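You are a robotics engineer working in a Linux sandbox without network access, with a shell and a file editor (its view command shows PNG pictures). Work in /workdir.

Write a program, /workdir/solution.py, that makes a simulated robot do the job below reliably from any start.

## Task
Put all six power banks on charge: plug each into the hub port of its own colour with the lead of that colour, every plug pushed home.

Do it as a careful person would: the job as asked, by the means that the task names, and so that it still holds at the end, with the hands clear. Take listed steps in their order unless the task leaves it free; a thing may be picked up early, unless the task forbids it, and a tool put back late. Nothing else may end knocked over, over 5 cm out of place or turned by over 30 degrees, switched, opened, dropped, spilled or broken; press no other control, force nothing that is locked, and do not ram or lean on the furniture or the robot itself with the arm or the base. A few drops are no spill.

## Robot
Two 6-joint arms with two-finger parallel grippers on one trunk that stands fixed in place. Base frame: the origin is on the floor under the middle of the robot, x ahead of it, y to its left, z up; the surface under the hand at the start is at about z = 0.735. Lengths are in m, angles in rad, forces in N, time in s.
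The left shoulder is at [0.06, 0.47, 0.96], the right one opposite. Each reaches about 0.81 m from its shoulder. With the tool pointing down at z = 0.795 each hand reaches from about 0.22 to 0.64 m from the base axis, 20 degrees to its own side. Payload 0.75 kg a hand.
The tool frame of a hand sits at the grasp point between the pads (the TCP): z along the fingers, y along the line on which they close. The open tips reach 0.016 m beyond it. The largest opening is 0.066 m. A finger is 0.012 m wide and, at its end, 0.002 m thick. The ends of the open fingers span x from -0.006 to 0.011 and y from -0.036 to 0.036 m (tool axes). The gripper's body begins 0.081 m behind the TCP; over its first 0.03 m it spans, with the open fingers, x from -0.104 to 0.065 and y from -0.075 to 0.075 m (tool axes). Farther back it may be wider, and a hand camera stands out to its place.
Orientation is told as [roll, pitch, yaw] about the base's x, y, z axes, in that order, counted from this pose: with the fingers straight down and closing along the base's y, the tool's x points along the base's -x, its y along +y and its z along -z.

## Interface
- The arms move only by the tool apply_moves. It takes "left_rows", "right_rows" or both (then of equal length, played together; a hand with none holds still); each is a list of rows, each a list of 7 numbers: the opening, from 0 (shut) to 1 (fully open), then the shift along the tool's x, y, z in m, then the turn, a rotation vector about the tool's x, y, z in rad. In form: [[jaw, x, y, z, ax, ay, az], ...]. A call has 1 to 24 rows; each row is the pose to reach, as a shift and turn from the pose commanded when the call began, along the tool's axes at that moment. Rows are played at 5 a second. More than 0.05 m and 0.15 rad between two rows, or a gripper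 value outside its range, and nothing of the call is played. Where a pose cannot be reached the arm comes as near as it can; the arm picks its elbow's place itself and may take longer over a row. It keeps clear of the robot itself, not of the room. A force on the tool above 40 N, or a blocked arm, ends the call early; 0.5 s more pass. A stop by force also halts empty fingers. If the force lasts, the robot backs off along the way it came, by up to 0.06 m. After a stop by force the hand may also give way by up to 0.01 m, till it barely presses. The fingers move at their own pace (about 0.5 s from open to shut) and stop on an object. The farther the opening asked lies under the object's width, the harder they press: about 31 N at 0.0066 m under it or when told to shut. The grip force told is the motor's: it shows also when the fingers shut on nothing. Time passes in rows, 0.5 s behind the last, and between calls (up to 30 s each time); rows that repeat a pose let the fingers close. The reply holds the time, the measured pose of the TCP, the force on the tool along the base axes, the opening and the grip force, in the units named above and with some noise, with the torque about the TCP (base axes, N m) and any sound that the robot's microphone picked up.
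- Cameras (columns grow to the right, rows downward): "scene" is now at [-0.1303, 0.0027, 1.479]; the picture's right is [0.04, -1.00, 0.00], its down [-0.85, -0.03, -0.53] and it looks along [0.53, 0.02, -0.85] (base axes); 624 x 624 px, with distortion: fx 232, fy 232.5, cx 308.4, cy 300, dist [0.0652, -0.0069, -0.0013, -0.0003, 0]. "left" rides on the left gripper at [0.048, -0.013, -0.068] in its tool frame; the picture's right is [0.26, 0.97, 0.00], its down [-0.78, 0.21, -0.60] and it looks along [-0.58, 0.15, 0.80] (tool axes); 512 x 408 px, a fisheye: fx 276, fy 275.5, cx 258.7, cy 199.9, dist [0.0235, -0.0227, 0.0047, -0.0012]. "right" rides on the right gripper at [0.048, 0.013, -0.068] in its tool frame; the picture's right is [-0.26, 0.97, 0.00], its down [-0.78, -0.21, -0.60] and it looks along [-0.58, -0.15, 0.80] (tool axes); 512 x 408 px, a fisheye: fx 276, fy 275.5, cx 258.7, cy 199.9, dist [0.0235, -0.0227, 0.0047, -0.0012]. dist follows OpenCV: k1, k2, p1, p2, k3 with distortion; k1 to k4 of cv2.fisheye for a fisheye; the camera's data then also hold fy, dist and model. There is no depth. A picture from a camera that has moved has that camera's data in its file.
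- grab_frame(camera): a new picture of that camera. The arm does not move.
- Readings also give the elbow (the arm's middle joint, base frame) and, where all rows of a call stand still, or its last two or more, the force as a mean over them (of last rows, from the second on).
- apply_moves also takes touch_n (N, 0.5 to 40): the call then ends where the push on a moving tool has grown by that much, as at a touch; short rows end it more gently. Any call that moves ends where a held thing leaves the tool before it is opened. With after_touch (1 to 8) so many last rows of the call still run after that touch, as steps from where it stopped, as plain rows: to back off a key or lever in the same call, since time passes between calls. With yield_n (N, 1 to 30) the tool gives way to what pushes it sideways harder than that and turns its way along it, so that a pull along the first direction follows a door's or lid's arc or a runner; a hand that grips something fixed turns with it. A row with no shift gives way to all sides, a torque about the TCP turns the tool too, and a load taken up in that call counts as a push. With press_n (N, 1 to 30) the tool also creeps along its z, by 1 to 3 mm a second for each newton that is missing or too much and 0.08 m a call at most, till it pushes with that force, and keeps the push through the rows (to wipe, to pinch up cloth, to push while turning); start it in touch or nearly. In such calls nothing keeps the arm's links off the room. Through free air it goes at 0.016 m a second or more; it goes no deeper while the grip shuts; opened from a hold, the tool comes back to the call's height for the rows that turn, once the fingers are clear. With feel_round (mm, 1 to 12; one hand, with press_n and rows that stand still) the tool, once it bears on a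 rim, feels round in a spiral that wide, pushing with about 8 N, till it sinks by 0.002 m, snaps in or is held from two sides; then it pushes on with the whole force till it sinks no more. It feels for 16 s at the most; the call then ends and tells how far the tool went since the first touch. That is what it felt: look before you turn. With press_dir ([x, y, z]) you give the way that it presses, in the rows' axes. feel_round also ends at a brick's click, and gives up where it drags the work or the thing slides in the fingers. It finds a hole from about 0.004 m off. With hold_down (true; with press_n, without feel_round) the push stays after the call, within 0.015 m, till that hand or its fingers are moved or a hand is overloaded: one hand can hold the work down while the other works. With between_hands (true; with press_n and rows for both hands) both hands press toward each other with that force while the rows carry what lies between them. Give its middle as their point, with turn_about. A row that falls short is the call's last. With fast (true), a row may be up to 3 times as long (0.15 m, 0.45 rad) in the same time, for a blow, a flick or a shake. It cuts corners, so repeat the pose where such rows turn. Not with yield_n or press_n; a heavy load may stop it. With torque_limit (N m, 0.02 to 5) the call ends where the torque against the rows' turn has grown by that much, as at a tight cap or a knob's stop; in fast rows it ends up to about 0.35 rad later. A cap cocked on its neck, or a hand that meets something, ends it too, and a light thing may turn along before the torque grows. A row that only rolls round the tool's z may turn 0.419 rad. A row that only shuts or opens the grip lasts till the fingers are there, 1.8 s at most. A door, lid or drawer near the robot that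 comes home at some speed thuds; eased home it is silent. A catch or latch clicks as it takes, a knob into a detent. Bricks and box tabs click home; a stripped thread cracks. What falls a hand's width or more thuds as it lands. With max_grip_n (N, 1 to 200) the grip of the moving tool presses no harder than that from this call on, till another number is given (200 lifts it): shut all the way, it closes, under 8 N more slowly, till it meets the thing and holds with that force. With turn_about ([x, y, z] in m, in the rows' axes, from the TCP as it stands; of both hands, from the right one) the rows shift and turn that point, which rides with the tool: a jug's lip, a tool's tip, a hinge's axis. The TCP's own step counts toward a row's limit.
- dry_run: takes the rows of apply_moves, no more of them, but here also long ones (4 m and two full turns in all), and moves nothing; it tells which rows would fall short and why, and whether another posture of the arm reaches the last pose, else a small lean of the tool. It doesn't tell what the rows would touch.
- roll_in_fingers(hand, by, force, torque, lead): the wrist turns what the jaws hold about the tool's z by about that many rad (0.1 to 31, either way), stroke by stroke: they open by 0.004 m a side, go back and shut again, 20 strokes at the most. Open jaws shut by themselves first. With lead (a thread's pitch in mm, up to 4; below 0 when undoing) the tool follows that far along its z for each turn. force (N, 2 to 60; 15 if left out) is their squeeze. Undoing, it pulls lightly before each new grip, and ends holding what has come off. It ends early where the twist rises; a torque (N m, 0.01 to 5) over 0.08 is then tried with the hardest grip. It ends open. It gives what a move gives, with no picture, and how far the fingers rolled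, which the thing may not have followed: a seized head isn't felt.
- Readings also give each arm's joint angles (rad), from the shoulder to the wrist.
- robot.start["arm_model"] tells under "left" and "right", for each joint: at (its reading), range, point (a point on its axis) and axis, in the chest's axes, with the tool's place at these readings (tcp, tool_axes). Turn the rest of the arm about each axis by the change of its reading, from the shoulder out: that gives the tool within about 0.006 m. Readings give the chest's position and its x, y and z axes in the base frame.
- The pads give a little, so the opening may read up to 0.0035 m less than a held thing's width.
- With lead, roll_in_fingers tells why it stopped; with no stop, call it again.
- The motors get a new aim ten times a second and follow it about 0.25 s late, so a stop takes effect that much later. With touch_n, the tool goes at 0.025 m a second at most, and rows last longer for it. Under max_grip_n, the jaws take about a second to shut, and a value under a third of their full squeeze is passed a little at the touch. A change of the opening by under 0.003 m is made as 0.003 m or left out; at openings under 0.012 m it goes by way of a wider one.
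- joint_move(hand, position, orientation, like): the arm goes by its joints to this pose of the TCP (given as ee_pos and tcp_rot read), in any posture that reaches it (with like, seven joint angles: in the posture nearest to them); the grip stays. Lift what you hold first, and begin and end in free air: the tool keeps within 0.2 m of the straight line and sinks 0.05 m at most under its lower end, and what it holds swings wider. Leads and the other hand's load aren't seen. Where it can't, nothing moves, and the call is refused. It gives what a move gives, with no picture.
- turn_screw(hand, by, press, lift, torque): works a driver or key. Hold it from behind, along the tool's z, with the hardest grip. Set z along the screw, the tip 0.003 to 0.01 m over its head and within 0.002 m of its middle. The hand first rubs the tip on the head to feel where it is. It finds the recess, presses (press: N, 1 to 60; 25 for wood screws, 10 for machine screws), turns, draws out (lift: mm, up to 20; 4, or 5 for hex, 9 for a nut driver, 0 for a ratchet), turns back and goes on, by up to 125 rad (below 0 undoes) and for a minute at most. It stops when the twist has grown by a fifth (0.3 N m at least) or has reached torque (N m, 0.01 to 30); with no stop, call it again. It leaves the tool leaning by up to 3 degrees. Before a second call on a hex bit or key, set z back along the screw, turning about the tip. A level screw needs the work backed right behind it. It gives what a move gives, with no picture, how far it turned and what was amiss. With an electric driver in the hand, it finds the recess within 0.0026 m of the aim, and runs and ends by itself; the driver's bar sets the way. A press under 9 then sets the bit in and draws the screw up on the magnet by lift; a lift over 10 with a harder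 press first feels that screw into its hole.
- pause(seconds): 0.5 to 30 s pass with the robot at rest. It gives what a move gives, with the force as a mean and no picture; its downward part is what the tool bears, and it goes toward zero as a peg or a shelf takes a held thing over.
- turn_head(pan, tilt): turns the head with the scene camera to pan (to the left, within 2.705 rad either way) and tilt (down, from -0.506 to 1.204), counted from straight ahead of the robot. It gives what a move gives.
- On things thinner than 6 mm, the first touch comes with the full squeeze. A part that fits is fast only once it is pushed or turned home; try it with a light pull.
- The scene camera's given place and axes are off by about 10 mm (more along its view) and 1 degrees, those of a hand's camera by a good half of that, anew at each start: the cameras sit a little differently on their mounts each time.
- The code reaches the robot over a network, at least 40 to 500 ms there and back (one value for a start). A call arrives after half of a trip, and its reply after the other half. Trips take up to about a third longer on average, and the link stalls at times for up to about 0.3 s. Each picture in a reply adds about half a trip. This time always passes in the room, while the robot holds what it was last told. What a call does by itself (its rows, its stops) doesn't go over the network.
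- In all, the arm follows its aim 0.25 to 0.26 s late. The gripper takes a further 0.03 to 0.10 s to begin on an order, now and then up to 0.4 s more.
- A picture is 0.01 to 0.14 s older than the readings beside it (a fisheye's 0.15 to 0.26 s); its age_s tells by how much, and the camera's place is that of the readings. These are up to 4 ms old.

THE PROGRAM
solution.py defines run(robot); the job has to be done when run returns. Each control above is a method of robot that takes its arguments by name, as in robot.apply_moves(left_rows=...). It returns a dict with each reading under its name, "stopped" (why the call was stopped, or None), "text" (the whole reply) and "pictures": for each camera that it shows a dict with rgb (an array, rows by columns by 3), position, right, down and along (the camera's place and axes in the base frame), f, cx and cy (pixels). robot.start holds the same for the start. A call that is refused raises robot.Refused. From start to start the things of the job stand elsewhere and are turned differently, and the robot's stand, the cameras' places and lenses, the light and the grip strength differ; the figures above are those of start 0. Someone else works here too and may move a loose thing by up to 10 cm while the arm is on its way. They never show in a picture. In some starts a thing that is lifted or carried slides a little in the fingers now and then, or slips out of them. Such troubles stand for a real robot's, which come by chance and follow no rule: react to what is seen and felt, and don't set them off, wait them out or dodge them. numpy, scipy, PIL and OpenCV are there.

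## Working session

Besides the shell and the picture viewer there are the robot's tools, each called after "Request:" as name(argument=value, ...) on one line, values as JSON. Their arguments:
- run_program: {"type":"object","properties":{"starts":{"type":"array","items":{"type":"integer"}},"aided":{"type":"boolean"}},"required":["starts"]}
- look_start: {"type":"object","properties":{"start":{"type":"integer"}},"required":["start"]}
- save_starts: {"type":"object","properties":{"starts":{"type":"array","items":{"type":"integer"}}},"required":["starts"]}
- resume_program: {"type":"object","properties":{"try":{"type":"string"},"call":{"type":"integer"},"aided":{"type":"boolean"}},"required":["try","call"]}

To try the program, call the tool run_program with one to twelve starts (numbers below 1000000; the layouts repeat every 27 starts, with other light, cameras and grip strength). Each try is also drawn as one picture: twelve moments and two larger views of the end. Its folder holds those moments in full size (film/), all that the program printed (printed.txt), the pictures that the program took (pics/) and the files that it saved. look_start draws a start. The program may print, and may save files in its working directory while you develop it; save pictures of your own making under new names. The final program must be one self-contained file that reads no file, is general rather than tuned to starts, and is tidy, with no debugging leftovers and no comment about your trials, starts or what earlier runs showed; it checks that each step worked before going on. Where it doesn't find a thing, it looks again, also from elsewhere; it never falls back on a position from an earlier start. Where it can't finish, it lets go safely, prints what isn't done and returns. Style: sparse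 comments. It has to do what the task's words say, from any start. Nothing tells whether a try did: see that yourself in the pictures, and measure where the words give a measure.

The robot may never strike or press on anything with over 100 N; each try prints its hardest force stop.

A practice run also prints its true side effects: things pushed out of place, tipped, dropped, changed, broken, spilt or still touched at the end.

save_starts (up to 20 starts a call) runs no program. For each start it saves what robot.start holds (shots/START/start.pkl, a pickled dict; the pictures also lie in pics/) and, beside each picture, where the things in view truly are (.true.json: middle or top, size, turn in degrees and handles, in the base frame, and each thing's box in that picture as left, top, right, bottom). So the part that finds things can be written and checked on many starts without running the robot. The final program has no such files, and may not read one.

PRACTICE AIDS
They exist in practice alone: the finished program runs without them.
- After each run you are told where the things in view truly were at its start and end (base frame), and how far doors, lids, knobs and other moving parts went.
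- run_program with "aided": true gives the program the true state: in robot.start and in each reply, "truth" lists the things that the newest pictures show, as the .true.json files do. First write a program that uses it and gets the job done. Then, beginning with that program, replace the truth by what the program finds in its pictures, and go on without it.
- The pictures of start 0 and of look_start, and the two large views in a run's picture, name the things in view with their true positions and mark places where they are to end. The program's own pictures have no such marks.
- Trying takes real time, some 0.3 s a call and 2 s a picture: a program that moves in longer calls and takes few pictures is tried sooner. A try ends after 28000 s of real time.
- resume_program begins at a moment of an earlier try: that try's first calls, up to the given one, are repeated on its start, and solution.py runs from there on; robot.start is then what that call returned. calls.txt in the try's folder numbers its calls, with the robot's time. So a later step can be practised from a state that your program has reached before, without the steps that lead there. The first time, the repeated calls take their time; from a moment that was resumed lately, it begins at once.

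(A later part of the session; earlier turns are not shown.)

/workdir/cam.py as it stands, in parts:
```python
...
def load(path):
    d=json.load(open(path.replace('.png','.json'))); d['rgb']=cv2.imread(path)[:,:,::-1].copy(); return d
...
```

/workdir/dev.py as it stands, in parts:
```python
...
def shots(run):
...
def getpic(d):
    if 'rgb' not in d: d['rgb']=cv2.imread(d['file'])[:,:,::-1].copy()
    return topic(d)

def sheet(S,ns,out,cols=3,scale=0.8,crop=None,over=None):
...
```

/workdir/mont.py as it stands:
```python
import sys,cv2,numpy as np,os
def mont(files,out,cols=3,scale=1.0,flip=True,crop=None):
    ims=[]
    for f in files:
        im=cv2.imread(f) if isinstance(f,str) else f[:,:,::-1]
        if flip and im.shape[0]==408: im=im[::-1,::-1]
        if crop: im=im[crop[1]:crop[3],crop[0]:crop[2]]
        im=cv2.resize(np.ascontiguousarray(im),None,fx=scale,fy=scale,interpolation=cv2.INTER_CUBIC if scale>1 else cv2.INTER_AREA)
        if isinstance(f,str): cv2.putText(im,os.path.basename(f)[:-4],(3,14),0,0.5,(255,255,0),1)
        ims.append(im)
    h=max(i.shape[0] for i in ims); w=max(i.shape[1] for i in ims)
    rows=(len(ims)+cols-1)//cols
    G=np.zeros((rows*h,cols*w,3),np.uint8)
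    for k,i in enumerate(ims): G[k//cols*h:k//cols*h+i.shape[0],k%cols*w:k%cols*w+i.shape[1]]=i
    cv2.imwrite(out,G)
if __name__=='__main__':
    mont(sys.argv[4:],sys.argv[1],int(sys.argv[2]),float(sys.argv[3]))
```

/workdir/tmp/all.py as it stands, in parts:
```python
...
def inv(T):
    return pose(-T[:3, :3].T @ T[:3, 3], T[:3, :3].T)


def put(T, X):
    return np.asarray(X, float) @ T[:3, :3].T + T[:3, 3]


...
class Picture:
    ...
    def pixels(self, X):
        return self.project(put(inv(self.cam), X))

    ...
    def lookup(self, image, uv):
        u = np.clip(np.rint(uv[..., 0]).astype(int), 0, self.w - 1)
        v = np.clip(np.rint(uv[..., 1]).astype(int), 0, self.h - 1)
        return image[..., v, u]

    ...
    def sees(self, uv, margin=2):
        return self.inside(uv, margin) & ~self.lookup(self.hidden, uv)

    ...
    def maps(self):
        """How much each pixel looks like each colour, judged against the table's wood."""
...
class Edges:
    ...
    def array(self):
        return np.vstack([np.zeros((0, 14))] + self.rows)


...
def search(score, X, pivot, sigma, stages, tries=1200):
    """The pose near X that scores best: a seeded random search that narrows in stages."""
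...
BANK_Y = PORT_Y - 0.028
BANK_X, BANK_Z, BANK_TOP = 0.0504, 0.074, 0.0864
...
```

```bash
cd /workdir; awk '/\[746\]/{f=1} f' runs/037_start19/printed.txt | cut -c1-330 | head -60; grep -n "" runs/037_start19/calls.txt | sed -n '770,773p;805,808p' | cut -c1-300
```

```text
[746]   saw narrow white plug 0.39 [ 461.1 -124.3] 15
   saw narrow white plug 0.95 [ 435.2 -323.1] -45
PLAN narrow white plug cost 0.00 right 0.45 False dock from [ -42.5 -276.4    4. ] [  0.    0.  -49.2]
[748] mid 0.82 50 [ 430.7 -339.9  740. ] [ -3.5   2.9 -48.9]
[750] near 0.56 31 [ 429.8 -337.7  742.2] [ -3.9   3.3 -48.4] 0.7
 down [-1.3  2.1 -0.8] [-5.  -2.9  3.8]
[754] open 0.65 31 [-16.4  -0.2  20.9] [   1.1 -153.4   -4. ] width 0.0109 31.2
 carried [-6.7 -5.3  1.1] 0.0109
[757]  entry p 28 0.82 s 96 0.91 hold [-17.5   0.7  22.6] 26.1 tip [-90.9   5.4   4.7] [0.3 0.4 0.8]
[760]  brace left [70.  14.  86.4] [ 57.4 135.7 -17.7] [  0.2   6.2 -12. ] [-2.2  3.3 16.7]
[763]  down  p 26 0.76 s 75 0.90 hold [-17.4   0.7  22.6] 26.1 tip [-19.4  -2.2  -0. ] [-0.4  0.1 -0.2]
[765]  al0   p 26 0.76 s 71 0.89 hold [-17.4   0.7  22.5] 25.9 tip [-7.7  0.4 -0.4] [-0.2  0.  -0.2]
[767]  al1   p 26 0.76 s 71 0.93 hold [-17.4   0.7  22.4] 26.0 tip [-3.8  0.5 -1.3] [-0.1  0.3  0.1]
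[769]  al2   p 27 0.79 s 72 0.94 hold [-17.5   0.6  22. ] 25.1 tip [-3.9  0.7 -2.2] [-0.3 -0.2 -0.2]
[771]  al3   p 31 0.72 SLID(0.62) s 70 0.97 hold [-22.5   0.2  22.7] 14.2 tip [ 0.9 -1.1  0.6] [ -0.2 -10.9   0.3]
   SHORT ['stops so far: 1, the hardest at 40 N', 'stopped in row 3 (left hand): the force on the tool passed its limit at 40 N (the readings are from after the stop); the commanded pose is now the measured one']
the right hand was stopped; trying again
[790]   saw narrow white plug 0.96 [ 436.  -280.8] -30
   saw narrow white plug 0.37 [ 460.8 -131.9] 15
PLAN narrow white plug cost 0.00 right 0.45 False dock from [ -38.6 -234.2    4. ] [  0.    0.  -34.2]
[792] mid 0.82 50 [ 436.6 -299.7  738.9] [ -1.3   0.1 -32.1]
[794] near 0.78 43 [ 434.4 -297.4  742.2] [ -1.5   1.2 -32.3] 0.7
 down [-1.4 -0.5 -1.4] [ 1.9  1.6 -4.7]
[798] open 0.71 34 [-16.9   1.4  21.5] [  -0.2 -154.4   -0.5] width 0.0109 31.4
 carried [-6.4 -5.1  2.5] 0.0109
[801]  entry p 32 0.94 s 88 0.87 hold [-17.9   0.3  22.2] 24.6 tip [-90.3   2.7   4.6] [-0.1 -0.5  0.3]
[804]   SHORT ['stops so far: 2, the hardest at 40 N', 'stopped in row 13 (left hand): the force on the tool passed its limit at 40 N (the readings are from after the stop); the commanded pose is now the measured one']
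the left hand was stopped; trying again
[822]   saw narrow white plug 0.94 [ 432.8 -283.9] -30
   saw narrow white plug 0.37 [ 461.2 -131.9] 15
PLAN narrow white plug cost 0.00 right 0.45 False dock from [ -42.1 -237.     4. ] [  0.    0.  -34.2]
[824] mid 0.86 49 [ 432.3 -302.1  740.4] [ -0.5   0.9 -34.6]
[826] near 0.65 36 [ 431.4 -301.3  741.5] [ -0.7   0.3 -34.5] 0.7
 down [-0.5 -0.3  0.4] [1.8 0.2 4.1]
[829] open 0.56 27 [-15.9   0.4  22.4] [   0.3 -155.    -0.3] width 0.0109 31.0
 carried [-2.6 -3.   2.9] 0.0109
[832]  entry p 30 0.88 s 90 0.85 hold [-16.9   0.2  23.1] 24.3 tip [-88.2   5.1   6.7] [ 0.3 -0.4  0.3]
[835]  brace left [70.  14.  86.4] [ 57.4 135.7 -17.7] [ -0.3   6.9 -13. ] [-6.2  8.3 14.4]
[838]  down  p 25 0.74 s 74 0.88 hold [-16.5   0.2  23.1] 25.5 tip [-20.   -1.7  -0.3] [-0.4  1.  -0.1]
[840]  al0   p 31 0.91 s 77 0.96 hold [-16.7   0.2  23.1] 24.8 tip [-7.3 -0.5  0.2] [-0.3 -0.6 -0.1]
[842]  al1   p 31 0.91 s 72 0.94 hold [-16.7   0.3  23. ] 25.5 tip [-1.2  0.4 -1.3] [ 0.   0.7 -0.2]
[844]  al2   p 30 0.88 s 66 0.94 hold [-16.9   0.2  22.9] 24.9 tip [-0.5  0.8  1.1] [ 0.3 -0.3  0. ]
[846]  al3   p 31 0.76 s 67 0.94 hold [-17.6   0.2  21.5] 20.6 tip [-0.6  1.1  1.6] [-0.2 -4.5 -0.1]
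[848]  al4   p 29 0.71 SLID(0.56) s 66 0.93 hold [-18.6  -0.1  22.3] 17.2 tip [ 0.3 -1.6 -1.4] [-0.4 -4.4 -0.2]
[850]  al5   p 28 0.67 s 71 0.95 hold [-18.7  -0.1  22.4] 16.9 tip [ 0.4 -2.1 -1.7] [-0.5 -1.7 -0.5]
[852]  al6   p 27 0.66 s 74 0.96 hold [-18.7  -0.1  22.5] 17.5 tip [ 0.4 -2.1 -0.6] [-0.4  0.2 -0.3]
[854]  al7   p 31 0.76 s 75 0.94 hold [-18.7  -0.   22.7] 17.7 tip [ 1.4 -0.1  1.1] [-0.3 -0.1  0.2]
   push 1.5 [0.3 0.5 0.1] F [-17.1  -7.7   3.8] stops so far: 2, the hardest at 40 N
   push 4.0 [ 1.3  1.1 -0.3] F [-18.5  -7.1   3. ] stops so far: 2, the hardest at 40 N
   push 7.0 [1.9 1.1 0.3] F [-21.9  -7.6   2.4] stops so far: 2, the hardest at 40 N
   push 9.5 [5.5 0.5 0.1] F [-21.2  -5.3   2.7] heard: snap stops so far: 2, the hardest at 40 N
[865]  seat s 80 0.92 p 41 0.79 [0.  0.4 0.2] [-0.2 -0.1  0. ]
HOME narrow white plug 865
[869]  seat s 73 0.92 p 63 1.00 [-0.3  0.3 -0. ] [-0.3  1.3 -0.1]
[871]  seat s 56 0.98 p 45 0.90 [-0.3  0.1 -0. ] [ 0.2 -0.2 -0.1]
[873]  seat s 106 0.95 p 62 0.97 [0.  0.1 0. ] [-0.1 -0.2  0.2]
[875]  seat s 86 0.97 p 48 0.98 [-0.1  0.2  0.1] [ 0.2 -0.8  0.3]
[878]  seat s 126 0.91 p 48 1.00 [-0.2 -0.1 -0.1] [-0.   0.4 -1. ]
[880]  seat s 83 0.99 p 49 0.98 [ 0.4 -0.5  0. ] [-0.4 -1.3 -0.4]
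[882]  seat s 119 0.97 p 53 1.00 [-0.1  0.  -0.1] [-0.1  0.3 -0.7]
770:770 1359.9 s apply_moves
771:771 1360.1 s grab_frame
772:772 1361.4 s apply_moves
773:773 1362.9 s apply_moves
805:805 1417.0 s apply_moves
806:806 1420.2 s apply_moves
807:807 1421.7 s apply_moves
808:808 1423.2 s apply_moves
```

```bash
cd /workdir; python3 - <<'E'
from dev import *
S=shots('037_start19'); print([(n,S[n]['tag']) for n in S if 735<n<860])
sheet(S,[760,763,765,767,771,804],'tmp/a.png',3,1.0)
E
```

```text
[(736, 'glance'), (738, 'mid'), (740, 'near'), (744, 'seat'), (746, 'glance'), (748, 'mid'), (750, 'near'), (754, 'open'), (757, 'entry'), (760, 'brace'), (763, 'down'), (765, 'al0'), (767, 'al1'), (769, 'al2'), (771, 'al3'), (790, 'glance'), (792, 'mid'), (794, 'near'), (798, 'open'), (801, 'entry'), (804, 'brace'), (822, 'glance'), (824, 'mid'), (826, 'near'), (829, 'open'), (832, 'entry'), (835, 'brace'), (838, 'down'), (840, 'al0'), (842, 'al1'), (844, 'al2'), (846, 'al3'), (848, 'al4'), (850, 'al5'), (852, 'al6'), (854, 'al7')]
```

View /workdir/tmp/a.png

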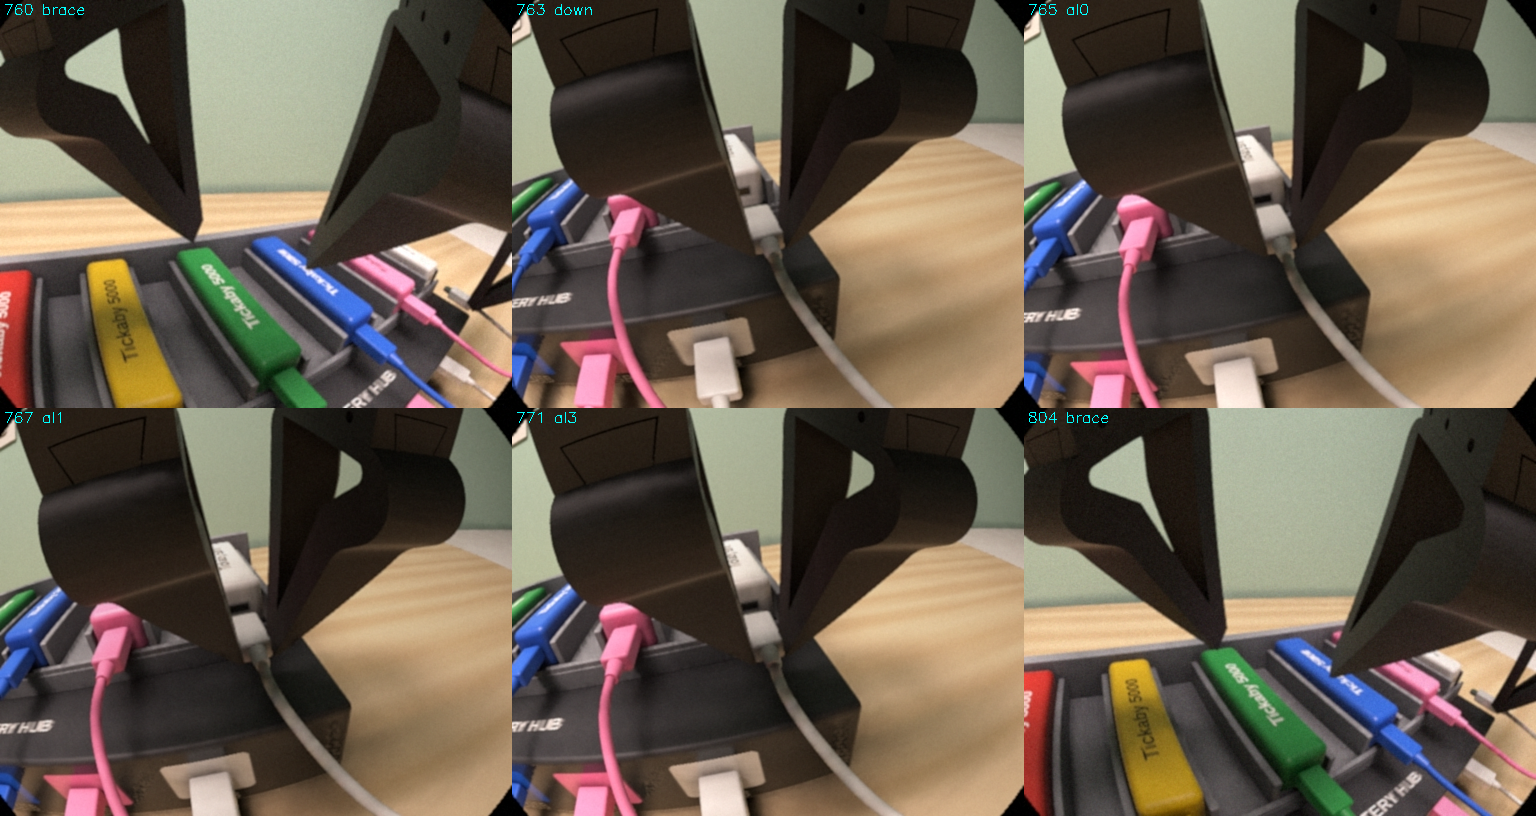

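```bash
cd /workdir; grep -h "brace \(left\|right\)" runs/03[5-7]*/printed.txt | sed 's/^.*brace/brace/' | awk '{$1=$1};1' | sed 's/\[ /[/g' | python3 -c "
import sys,re,numpy as np,collections
D=collections.defaultdict(list)
for l in sys.stdin:
    v=[np.array(x.split(),float) for x in re.findall(r'\[([^\]]*)\]',l)]
    D[(l.split()[1],round(v[0][0]),round(v[0][1]),round(v[1][0]))].append(np.r_[v[2],v[3]])
np.set_printoptions(precision=1,suppress=True,linewidth=200)
for k in sorted(D):
    a=np.array(D[k]); print(k,len(a),'dy',a[:,1],'\n      dz',a[:,2],'\n      Fz',a[:,5])
"; cat src/c_station.py | head -45
```

```text
('left', 70, 14, 36) 1 dy [-3.4] 
      dz [6.] 
      Fz [22.7]
('left', 70, 14, 57) 3 dy [8.4 6.2 6.9] 
      dz [-23.4 -12.  -13. ] 
      Fz [ 9.8 16.7 14.4]
('left', 86, 68, 57) 1 dy [-2.1] 
      dz [3.3] 
      Fz [19.2]
('left', 88, 68, 57) 1 dy [-1.7] 
      dz [2.7] 
      Fz [22.3]
('left', 90, 14, 36) 8 dy [-2.2  1.1 -1.8 -1.5 -0.6 -1.1 -2.4 -1.2] 
      dz [0.8 1.7 1.9 1.9 3.7 1.5 0.7 2. ] 
      Fz [19.5 24.3 21.6 21.8 21.4 23.  20.  22.8]
('left', 90, 14, 38) 2 dy [ 1.  -0.1] 
      dz [5.1 1.6] 
      Fz [27.7 21.2]
('left', 90, 70, 36) 10 dy [-3.  -3.4 -2.4 -0.1 -0.8 -2.9  9.9  4.9  6.5 10.2] 
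      dz [  6.2   6.3  -2.    6.3   6.    6.2 -22.2  -8.7  -8.6 -24.5] 
      Fz [24.7 23.3 19.5 26.1 28.  26.5 10.4 15.  18.9  6.3]
('left', 90, 70, 38) 20 dy [-0.3 -1.7 10.6  2.6 -1.2 -0.7 -0.7 -0.  -0.1 -2.5 -1.1 -1.2  1.5 -2.6 -3.4  1.5  1.1  0.5 -0.  -1.1] 
      dz [  0.2  -0.  -26.9   0.8   1.1   0.6   0.2   2.8   2.9   0.5   0.3   5.2   5.1   0.4   0.3  -3.9   1.2   1.4   0.1  -0.1] 
      Fz [23.1 24.4  8.3 25.3 21.2 19.7 21.2 21.9 23.5 20.  20.  26.1 28.2 22.1 23.9 21.6 26.6 24.  22.9 22.3]
('left', 90, 70, 57) 2 dy [-1.4 -1.3] 
      dz [-0.5 -0.6] 
      Fz [20.6 19.3]
('left', 90, 126, 36) 2 dy [-0.7 -2.1] 
      dz [2.3 2.2] 
      Fz [21.1 20.1]
('left', 90, 126, 38) 15 dy [-0.7 -2.9  9.1 -0.4 -1.5 -2.4 -2.5 -1.9 12.  -1.4 -2.3 -1.8 11.3 -0.1  1.2] 
      dz [  0.5   5.6 -25.8   1.1   0.4   6.4   2.9   0.2 -22.7   5.1  -0.4   0.5 -25.8   1.6 -15.1] 
      Fz [20.9 26.1  3.5 20.8 22.  23.6 23.3 23.   7.7 30.5 19.2 23.8  5.5 23.9 12.7]
('left', 90, 126, 57) 2 dy [-2.2 -0.4] 
      dz [2.5 2.8] 
      Fz [22.1 25.5]
('right', 68, -40, -57) 2 dy [0.6 1.5] 
      dz [3. 3.] 
      Fz [25.7 23.7]
('right', 74, -37, -57) 2 dy [1.8 2.3] 
      dz [2.2 2.6] 
      Fz [20.7 21. ]
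('right', 86, -102, -38) 1 dy [0.8] 
      dz [2.7] 
      Fz [24.6]
('right', 88, -97, -38) 1 dy [-0.2] 
      dz [2.5] 
      Fz [21.9]
('right', 88, -40, -38) 1 dy [0.2] 
      dz [1.4] 
      Fz [22.4]
('right', 89, -97, -38) 1 dy [1.2] 
      dz [2.5] 
      Fz [20.6]
('right', 89, -47, -36) 1 dy [0.3] 
      dz [3.4] 
      Fz [23.4]
('right', 89, -46, -36) 1 dy [2.3] 
      dz [3.9] 
      Fz [21.]
('right', 90, -98, -61) 1 dy [0.7] 
      dz [3.3] 
      Fz [29.1]
('right', 90, -98, -38) 11 dy [ 4.2  0.7  0.8  0.4  0.6  3.2  2.5  3.6  3.4 -0.4  1.7] 
      dz [ 5.7  2.9  2.9  2.7  0.6  2.4  2.4  5.6  5.9  0.1 -0.1] 
      Fz [29.4 21.4 23.7 26.  22.4 24.3 27.2 27.7 25.2 22.6 20.7]
('right', 90, -98, -36) 1 dy [4.8] 
      dz [8.3] 
      Fz [24.6]
('right', 90, -92, -38) 1 dy [1.4] 
      dz [2.] 
      Fz [21.2]
('right', 90, -42, -38) 14 dy [3.1 3.6 2.3 2.  1.7 1.5 3.4 1.6 1.9 1.1 2.5 2.  1.  0.4] 
      dz [6.  5.8 3.  3.1 3.2 3.3 2.7 2.5 0.1 0.1 3.1 3.6 3.8 4.1] 
      Fz [23.4 27.5 23.4 26.2 24.4 23.9 22.7 27.2 20.5 21.4 23.6 24.  25.5 24.5]
('right', 90, -42, -36) 5 dy [0.9 2.6 3.9 0.  3.9] 
      dz [2.2 6.5 6.5 1.8 6.4] 
      Fz [21.  24.5 25.1 22.4 23.4]
('right', 91, -92, -38) 3 dy [0.9 0.4 0.9] 
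      dz [2.9 3.3 2. ] 
      Fz [21.8 24.5 20.9]
('right', 91, -90, -38) 1 dy [-0.2] 
      dz [1.5] 
      Fz [21.9]
('right', 91, -89, -38) 1 dy [-0.2] 
      dz [1.4] 
      Fz [24.3]
('right', 91, -88, -38) 2 dy [0.6 0.6] 
      dz [1.7 1.6] 
      Fz [23.8 22.8]
('right', 91, -35, -36) 2 dy [1.2 0.3] 
      dz [2.3 2.3] 
      Fz [20.7 20.4]
('right', 92, -42, -38) 1 dy [0.7] 
      dz [2.3] 
      Fz [24.2]
('right', 92, -41, -38) 1 dy [1.3] 
      dz [2.3] 
      Fz [24.8]
('right', 93, -103, -38) 1 dy [2.2] 
      dz [1.8] 
      Fz [19.8]
('right', 93, -102, -38) 1 dy [0.8] 
      dz [1.3] 
      Fz [23.6]
('right', 93, -95, -36) 1 dy [3.6] 
      dz [2.2] 
      Fz [23.2]
('right', 96, -91, -38) 1 dy [2.] 
      dz [1.3] 
      Fz [23.9]


# ---------------------------------------------------------------- the station
# Its frame: on the table under the middle of the hub's front, x into the hub, y to the left.

PORT_Y = 0.154 - 0.056 * np.arange(6)
PORT_Z = 0.028
BANK_Y = PORT_Y - 0.028
BANK_X, BANK_Z, BANK_TOP = 0.0504, 0.074, 0.0864


def station_from_afar(pic):
    """The station's pose to about a centimetre, from the row of coloured banks and patches."""
    cell = 0.003
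    xs, ys = np.arange(0.1, 1.0, cell), np.arange(-0.6, 0.6, cell)
    maps = pic.maps[:WHITE]
    layers = []
    for z, spots in ((BANK_TOP, [(x, y, k) for k in range(WHITE) for x in (0.055, 0.075, 0.1, 0.125, 0.14) for y in BANK_Y[k:k + 1]]),
                     (PORT_Z, [(0, PORT_Y[k] + d, k) for k in range(WHITE) for d in (-0.011, 0.011)])):
        layers.append(([cv2.GaussianBlur(pic.from_above(m, xs, ys, TABLE + z)[0], (0, 0), 1.2) for m in maps], spots))
    pad, best = 75, (0, None)
    for yaw in np.arange(-40, 40.1, 1.5) * DEG:
        score = np.zeros((WHITE, len(xs) - 2 * pad, len(ys) - 2 * pad), np.float32)
        for images, spots in layers:
            for x, y, k in spots:
                i, j = np.rint(rot((0, 0, yaw))[:2, :2] @ (x, y) / cell).astype(int) + pad
                score[k] += images[k][i:i + score.shape[1], j:j + score.shape[2]] / 7
        total = np.sqrt(score).mean(0)
        i, j = np.unravel_index(total.argmax(), total.shape)
        if total[i, j] > best[0]:
            best = (total[i, j], flat(xs[i + pad], ys[j + pad], TABLE, yaw))
    return best


TINTS = np.array([[1, -0.55, -0.55], [0.4, 0.5, -1.1], [-0.7, 1.1, -0.4], [-0.6, -0.3, 1], [1, -1, 0.2], [0.2, 0.3, 0.5]])


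def port_edges():
    E = Edges()
    for k in range(6):
        for centre, half, counts, cut, sign, group, part in (
                ((0, PORT_Y[k], PORT_Z), (0.017, 0.0137), (9, 7), 0.003, 1, 1, 0),
                ((-0.0003, PORT_Y[k], PORT_Z), (0.0073, 0.0034), (5, 2), 0.001, -1, 2 + k, 0),
                ((BANK_X, BANK_Y[k], BANK_Z), (0.0053, 0.0025), (4, 2), 0.0008, -1, 8 + k, 1 + k)):
            for out, along, a, b, count in ((EZ, EY, half[1], half[0], counts[0]), (EY, EZ, half[0], half[1], counts[1])):
```

```bash
cd /workdir; cat > t_brace.py <<'E'
from dev import *
import re
ims=[]
for run in sorted(glob.glob('runs/03[57]*')):
    S=shots('/workdir/'+run)
    for l in open(run+'/printed.txt'):
        m=re.search(r'\[(\d+)\]  brace (\w+)',l)
        if not m: continue
        v=[np.array(x.split(),float) for x in re.findall(r'\[([^\]]*)\]',l[m.end():])]
        d=S[int(m[1])]; p=getpic(d); k=np.abs(BANK_Y*1e3-v[0][1]).argmin()
        ys=np.arange(-0.028,0.0281,0.001)
        pts=put(d['S'],np.array([[(x,BANK_Y[k]+y,BANK_TOP) for y in ys] for x in np.linspace(0.065,0.1,8)]))
        uv=p.pixels(pts); prof=(p.lookup(p.maps[k],uv)*p.sees(uv)).sum(0)/np.maximum(p.sees(uv).sum(0),1)
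        on=ys[prof>0.5]*1e3
        cam=put(inv(d['S']),d['cam'][:3,3])*1e3
        if m[2]=='left' or len(sys.argv)>1: print(run[5:],m[1],m[2],k,'span',on[[0,-1]] if len(on) else None,'spot dy %.0f'%(v[0][1]-BANK_Y[k]*1e3),'cam',(cam-(0,BANK_Y[k]*1e3,86)).round(),'gap',v[2],'<<<<' if v[2][2]<-5 else '')
E
python3 t_brace.py | head -70
```

```text
035_start10 582 left 0 span [-13.   8.] spot dy 0 cam [21. 26. 91.] gap [-0.7 -0.7  0.5] 
035_start10 623 left 1 span [-13.   9.] spot dy 0 cam [24. 28. 87.] gap [-2.  -0.3  0.2] 
035_start10 690 left 1 span [-13.   8.] spot dy 0 cam [22. 26. 91.] gap [-1.8 -1.7 -0. ] 
035_start10 752 left 2 span [-10.  11.] spot dy 0 cam [14. 30. 75.] gap [-0.5 -2.2  0.8] 
035_start13 521 left 0 span [-14.   8.] spot dy 0 cam [10. 16. 94.] gap [-0.4 -2.9  5.6] 
035_start13 564 left 1 span [-12.  11.] spot dy 0 cam [ 6. 22. 79.] gap [ 0.3 -3.   6.2] 
035_start13 604 left 1 span [-12.  11.] spot dy 0 cam [ 5. 22. 80.] gap [ 0.2 -3.4  6.3] 
035_start13 650 left 2 span [-13.  10.] spot dy 0 cam [-13.  21.  80.] gap [-1.  -3.4  6. ] 
035_start19 869 left 0 span [-18.   3.] spot dy 0 cam [12. 24. 98.] gap [ -8.1   9.1 -25.8] <<<<
035_start19 909 left 1 span [-14.   7.] spot dy 0 cam [ 3. 29. 81.] gap [-2.1 -2.4 -2. ] 
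035_start19 949 left 1 span [-17.   4.] spot dy 0 cam [12. 23. 94.] gap [ -6.   10.6 -26.9] <<<<
035_start19 992 left 2 span [-12.   9.] spot dy 0 cam [-1. 52. 81.] gap [ -3.3   8.4 -23.4] <<<<
035_start23 632 left 0 span [-9. 12.] spot dy 0 cam [17. 26. 96.] gap [ 1.2 -0.4  1.1] 
035_start23 680 left 1 span [-8. 13.] spot dy 0 cam [17. 24. 91.] gap [3.1 2.6 0.8] 
035_start23 776 left 1 span [-9. 12.] spot dy 0 cam [18. 24. 93.] gap [ 0.7 -1.2  1.1] 
035_start23 823 left 2 span [-9. 13.] spot dy 0 cam [15. 28. 83.] gap [1.  1.1 1.7] 
035_start26 550 left 0 span [-11.  10.] spot dy 0 cam [ 8. 18. 96.] gap [-2.4 -1.5  0.4] 
035_start26 596 left 1 span [-10.  11.] spot dy 0 cam [ 9. 21. 92.] gap [-1.6 -0.7  0.6] 
035_start26 635 left 1 span [-11.  10.] spot dy 0 cam [ 5. 18. 94.] gap [-1.2 -0.7  0.2] 
035_start26 677 left 2 span [-12.  10.] spot dy 0 cam [ 2. 24. 82.] gap [-3.  -1.8  1.9] 
035_start26 775 left 2 span [-11.  11.] spot dy 0 cam [ 3. 24. 81.] gap [-1.3 -1.5  1.9] 
035_start29 518 left 0 span [-15.   7.] spot dy 0 cam [ 5. 21. 98.] gap [-0.1 -2.4  6.4] 
035_start29 561 left 1 span [-14.   9.] spot dy 0 cam [-2. 26. 81.] gap [-1.3 -0.1  6.3] 
035_start29 634 left 1 span [-15.   8.] spot dy 0 cam [-2. 25. 87.] gap [ 0.9 -0.8  6. ] 
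035_start29 678 left 1 span [-14.   9.] spot dy 0 cam [-5. 27. 81.] gap [ 0.3 -2.9  6.2] 
035_start7 552 left 0 span [-13.   9.] spot dy 0 cam [12. 29. 99.] gap [-1.1 -2.5  2.9] 
035_start7 596 left 1 span [-13.   9.] spot dy 0 cam [13. 29. 99.] gap [ 1.4 -0.   2.8] 
035_start7 670 left 1 span [-14.   9.] spot dy 0 cam [14. 29. 99.] gap [-0.7 -0.1  2.9] 
035_start7 712 left 2 span [-13.  10.] spot dy 0 cam [ 5. 34. 87.] gap [ 2.3 -0.6  3.7] 
035_start8 509 left 0 span [-9. 12.] spot dy 0 cam [ 8. 17. 85.] gap [-1.9 -1.9  0.2] 
035_start8 549 left 1 span [-10.  11.] spot dy 0 cam [ 7. 17. 84.] gap [-0.7 -2.5  0.5] 
035_start8 588 left 1 span [-10.  12.] spot dy 0 cam [ 9. 18. 86.] gap [-1.3 -1.1  0.3] 
035_start8 631 left 2 span [-11.  11.] spot dy 0 cam [-1. 23. 72.] gap [-0.2 -1.1  1.5] 
037_start0 533 left 0 span [-10.  13.] spot dy 0 cam [13. 27. 96.] gap [-0.4 -1.4  5.1] 
037_start0 574 left 1 span [-11.  12.] spot dy 0 cam [12. 30. 88.] gap [ 2.  -1.2  5.2] 
037_start0 614 left 1 span [-12.  11.] spot dy 0 cam [15. 33. 92.] gap [1.6 1.5 5.1] 
037_start0 654 left 2 span [-11.  12.] spot dy 0 cam [13. 30. 92.] gap [1.6 1.  5.1] 
037_start1 601 left 0 span [-9. 12.] spot dy 0 cam [10. 23. 92.] gap [-1.2 -2.3 -0.4] 
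037_start1 649 left 1 span [-9. 15.] spot dy -2 cam [15. 52. 77.] gap [ 1.  -1.7  2.7] 
037_start1 689 left 1 span [-9. 14.] spot dy -2 cam [17. 52. 77.] gap [ 0.8 -2.1  3.3] 
037_start1 731 left 1 span [-10.  13.] spot dy 0 cam [15. 49. 79.] gap [-1.  -1.4 -0.5] 
037_start1 847 left 1 span [-10.  12.] spot dy 0 cam [15. 48. 77.] gap [-1.  -1.3 -0.6] 
037_start10 563 left 0 span [-13.   9.] spot dy 0 cam [21. 25. 87.] gap [-2.7 -1.8  0.5] 
037_start10 610 left 1 span [-12.  10.] spot dy 0 cam [20. 27. 90.] gap [-3.3 -2.6  0.4] 
037_start10 649 left 1 span [-13.   9.] spot dy 0 cam [19. 29. 90.] gap [-1.9 -3.4  0.3] 
037_start10 692 left 2 span [-11.  10.] spot dy 0 cam [15. 28. 76.] gap [-2.  -2.4  0.7] 
037_start19 621 left 0 span [-15.   5.] spot dy 0 cam [11. 22. 97.] gap [ -6.8  11.3 -25.8] <<<<
037_start19 669 left 1 span [-13.   8.] spot dy 0 cam [13. 25. 96.] gap [-3.6  1.5 -3.9] 
037_start19 708 left 1 span [-15.   6.] spot dy 0 cam [ 4. 32. 80.] gap [ -4.4  10.2 -24.5] <<<<
037_start19 760 left 2 span [-7. 14.] spot dy 0 cam [ 0. 55. 80.] gap [  0.2   6.2 -12. ] <<<<
037_start19 835 left 2 span [-8. 13.] spot dy 0 cam [ 1. 58. 78.] gap [ -0.3   6.9 -13. ] <<<<
037_start20 521 left 0 span [-16.   6.] spot dy 0 cam [13. 25. 89.] gap [-1.6 -0.1  1.6] 
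037_start20 563 left 1 span [-15.   7.] spot dy 0 cam [15. 25. 89.] gap [-0.6  1.1  1.2] 
037_start20 606 left 1 span [-15.   7.] spot dy 0 cam [12. 25. 90.] gap [-1.3  0.5  1.4] 
037_start20 653 left 2 span [-14.   8.] spot dy 0 cam [16. 25. 88.] gap [-1.5 -0.1  1.6] 
037_start21 729 left 0 span [19. 26.] spot dy 0 cam [13. 23. 97.] gap [ -6.7   1.2 -15.1] <<<<
037_start21 776 left 1 span [-4. 17.] spot dy 0 cam [13. 24. 95.] gap [-1.4 -0.   0.1] 
037_start21 815 left 1 span [-5. 16.] spot dy 0 cam [12. 24. 96.] gap [-2.1 -1.1 -0.1] 
037_start21 857 left 2 span [-8. 14.] spot dy 0 cam [ 7. 31. 85.] gap [ 0.2 -1.2  2. ] 
037_start22 540 left 0 span [-10.  11.] spot dy 0 cam [12. 23. 83.] gap [-1.6 -0.7  2.3] 
037_start22 586 left 0 span [-11.  11.] spot dy 0 cam [11. 26. 77.] gap [-2.5 -2.1  2.2] 
037_start22 648 left 0 span [-13.  10.] spot dy 0 cam [18. 46. 78.] gap [-0.8 -2.2  2.5] 
037_start22 691 left 0 span [-13.  10.] spot dy 0 cam [23. 42. 82.] gap [-3.6 -0.4  2.8] 
```

```bash
cd /workdir; cat > t_lu.py <<'E'
from dev import *
import re
np.set_printoptions(precision=1,suppress=True,linewidth=250)
def docks(pat):
    for run in sorted(glob.glob(pat)):
        try: P={p['n']:p for p in pickle.load(open(run+'/plays.pkl','rb'))}; S={d['n']:d for d in pickle.load(open(run+'/shots.pkl','rb'))}
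        except Exception: continue
        cur=None
        for l in open(run+'/printed.txt'):
            m=re.search(r'PLAN (\w+) (\w+) plug cost \S+ (\w+) (\S+)',l)
            if m:
                if cur and cur['ev']: yield cur
                cur=dict(run=run[5:],name=m[2][0]+m[1][0].upper(),hand=m[3][0],tilt=m[4],ev=[],snap=False)
            if not cur: continue
            m=re.search(r'\[(\d+)\]  (al\d|end|down|entry) +p (\d+) (\S+)( SLID\S+)? s (\d+) (\S+)( WEAK)? hold \[(.*?)\] (\S+) tip \[(.*?)\] \[(.*?)\]',l)
            if m:
                n=int(m[1]); p=P.get(n-1); ax=S[n]['S'][:3,0]
                cur['ev'].append(dict(tag=m[2],n=n,cnt=int(m[3]),share=float(m[4]),slid=bool(m[5]),hold=np.array(m[9].split(),float),pitch=float(m[10]),tip=np.array(m[11].split(),float),ang=np.array(m[12].split(),float),lead=(p['aim']-p['read'])[:3,3]@ax*1e3 if p else np.nan,F=-p['force']@ax if p else np.nan,x=p['read'][:3,3]@ax*1e3 if p else np.nan))
            m=re.search(r'push (\S+) \[(.*?)\]',l)
            if m:
                cur['ev'].append(dict(tag='push',f=float(m[1]),go=np.array(m[2].split(),float),snap='snap' in l)); cur['snap']|='snap' in l
        if cur and cur['ev']: yield cur
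def line(d):
    out='%s %s %s %s'%(d['run'],d['name'],d['hand'],d['tilt']); last=None
    for e in d['ev']:
        if e['tag']=='push': last=e; continue
        if last: out+='\n     push %.0f %s%s'%(last['f'],last['go'],'*'*last['snap']); last=None
        if e['tag'] not in ('entry',): out+='\n     %-4s %d p%d %.2f%s hold %s %.0f tip %s lead %.1f F %.1f x %.1f'%(e['tag'],e['n'],e['cnt'],e['share'],'S'*e['slid'],e['hold'],e['pitch'],e['tip'],e['lead'],e['F'],e['x'])
    if last: out+='\n     push %.0f %s%s'%(last['f'],last['go'],'*'*last['snap'])
    return out
if __name__=='__main__':
    D=[d for a in sys.argv[1:] for d in docks('runs/'+a+'*') if any(e['tag'].startswith('al') for e in d['ev'])]
    by={}
    for d in D:
        al=sum(e['tag'].startswith('al') for e in d['ev']); rounds=sum(e['tag']=='al0' for e in d['ev']); ends=sum(e['tag']=='end' for e in d['ev'])
        by.setdefault(d['name'],[]).append((al,rounds,ends,d['snap']))
    for k in sorted(by): a=np.array(by[k]); print(k,len(a),'al',a[:,0].mean().round(1),'rounds>1',(a[:,1]>1).sum(),'ends',(a[:,2]>0).sum(),'nosnap',(a[:,3]==0).sum())
E
python3 t_lu.py 032 033 034 035 037
```

```text
bN 23 al 3.1 rounds>1 3 ends 4 nosnap 0
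bW 22 al 3.3 rounds>1 1 ends 3 nosnap 0
gN 24 al 3.5 rounds>1 3 ends 4 nosnap 1
gW 24 al 3.5 rounds>1 0 ends 2 nosnap 1
pN 22 al 2.7 rounds>1 1 ends 2 nosnap 0
pW 22 al 3.5 rounds>1 0 ends 2 nosnap 0
rN 22 al 2.7 rounds>1 1 ends 3 nosnap 0
rW 23 al 3.9 rounds>1 2 ends 2 nosnap 0
wN 24 al 4.6 rounds>1 3 ends 7 nosnap 3
wW 23 al 2.9 rounds>1 0 ends 1 nosnap 2
yN 25 al 3.5 rounds>1 2 ends 3 nosnap 2
yW 23 al 4.1 rounds>1 2 ends 3 nosnap 0
```

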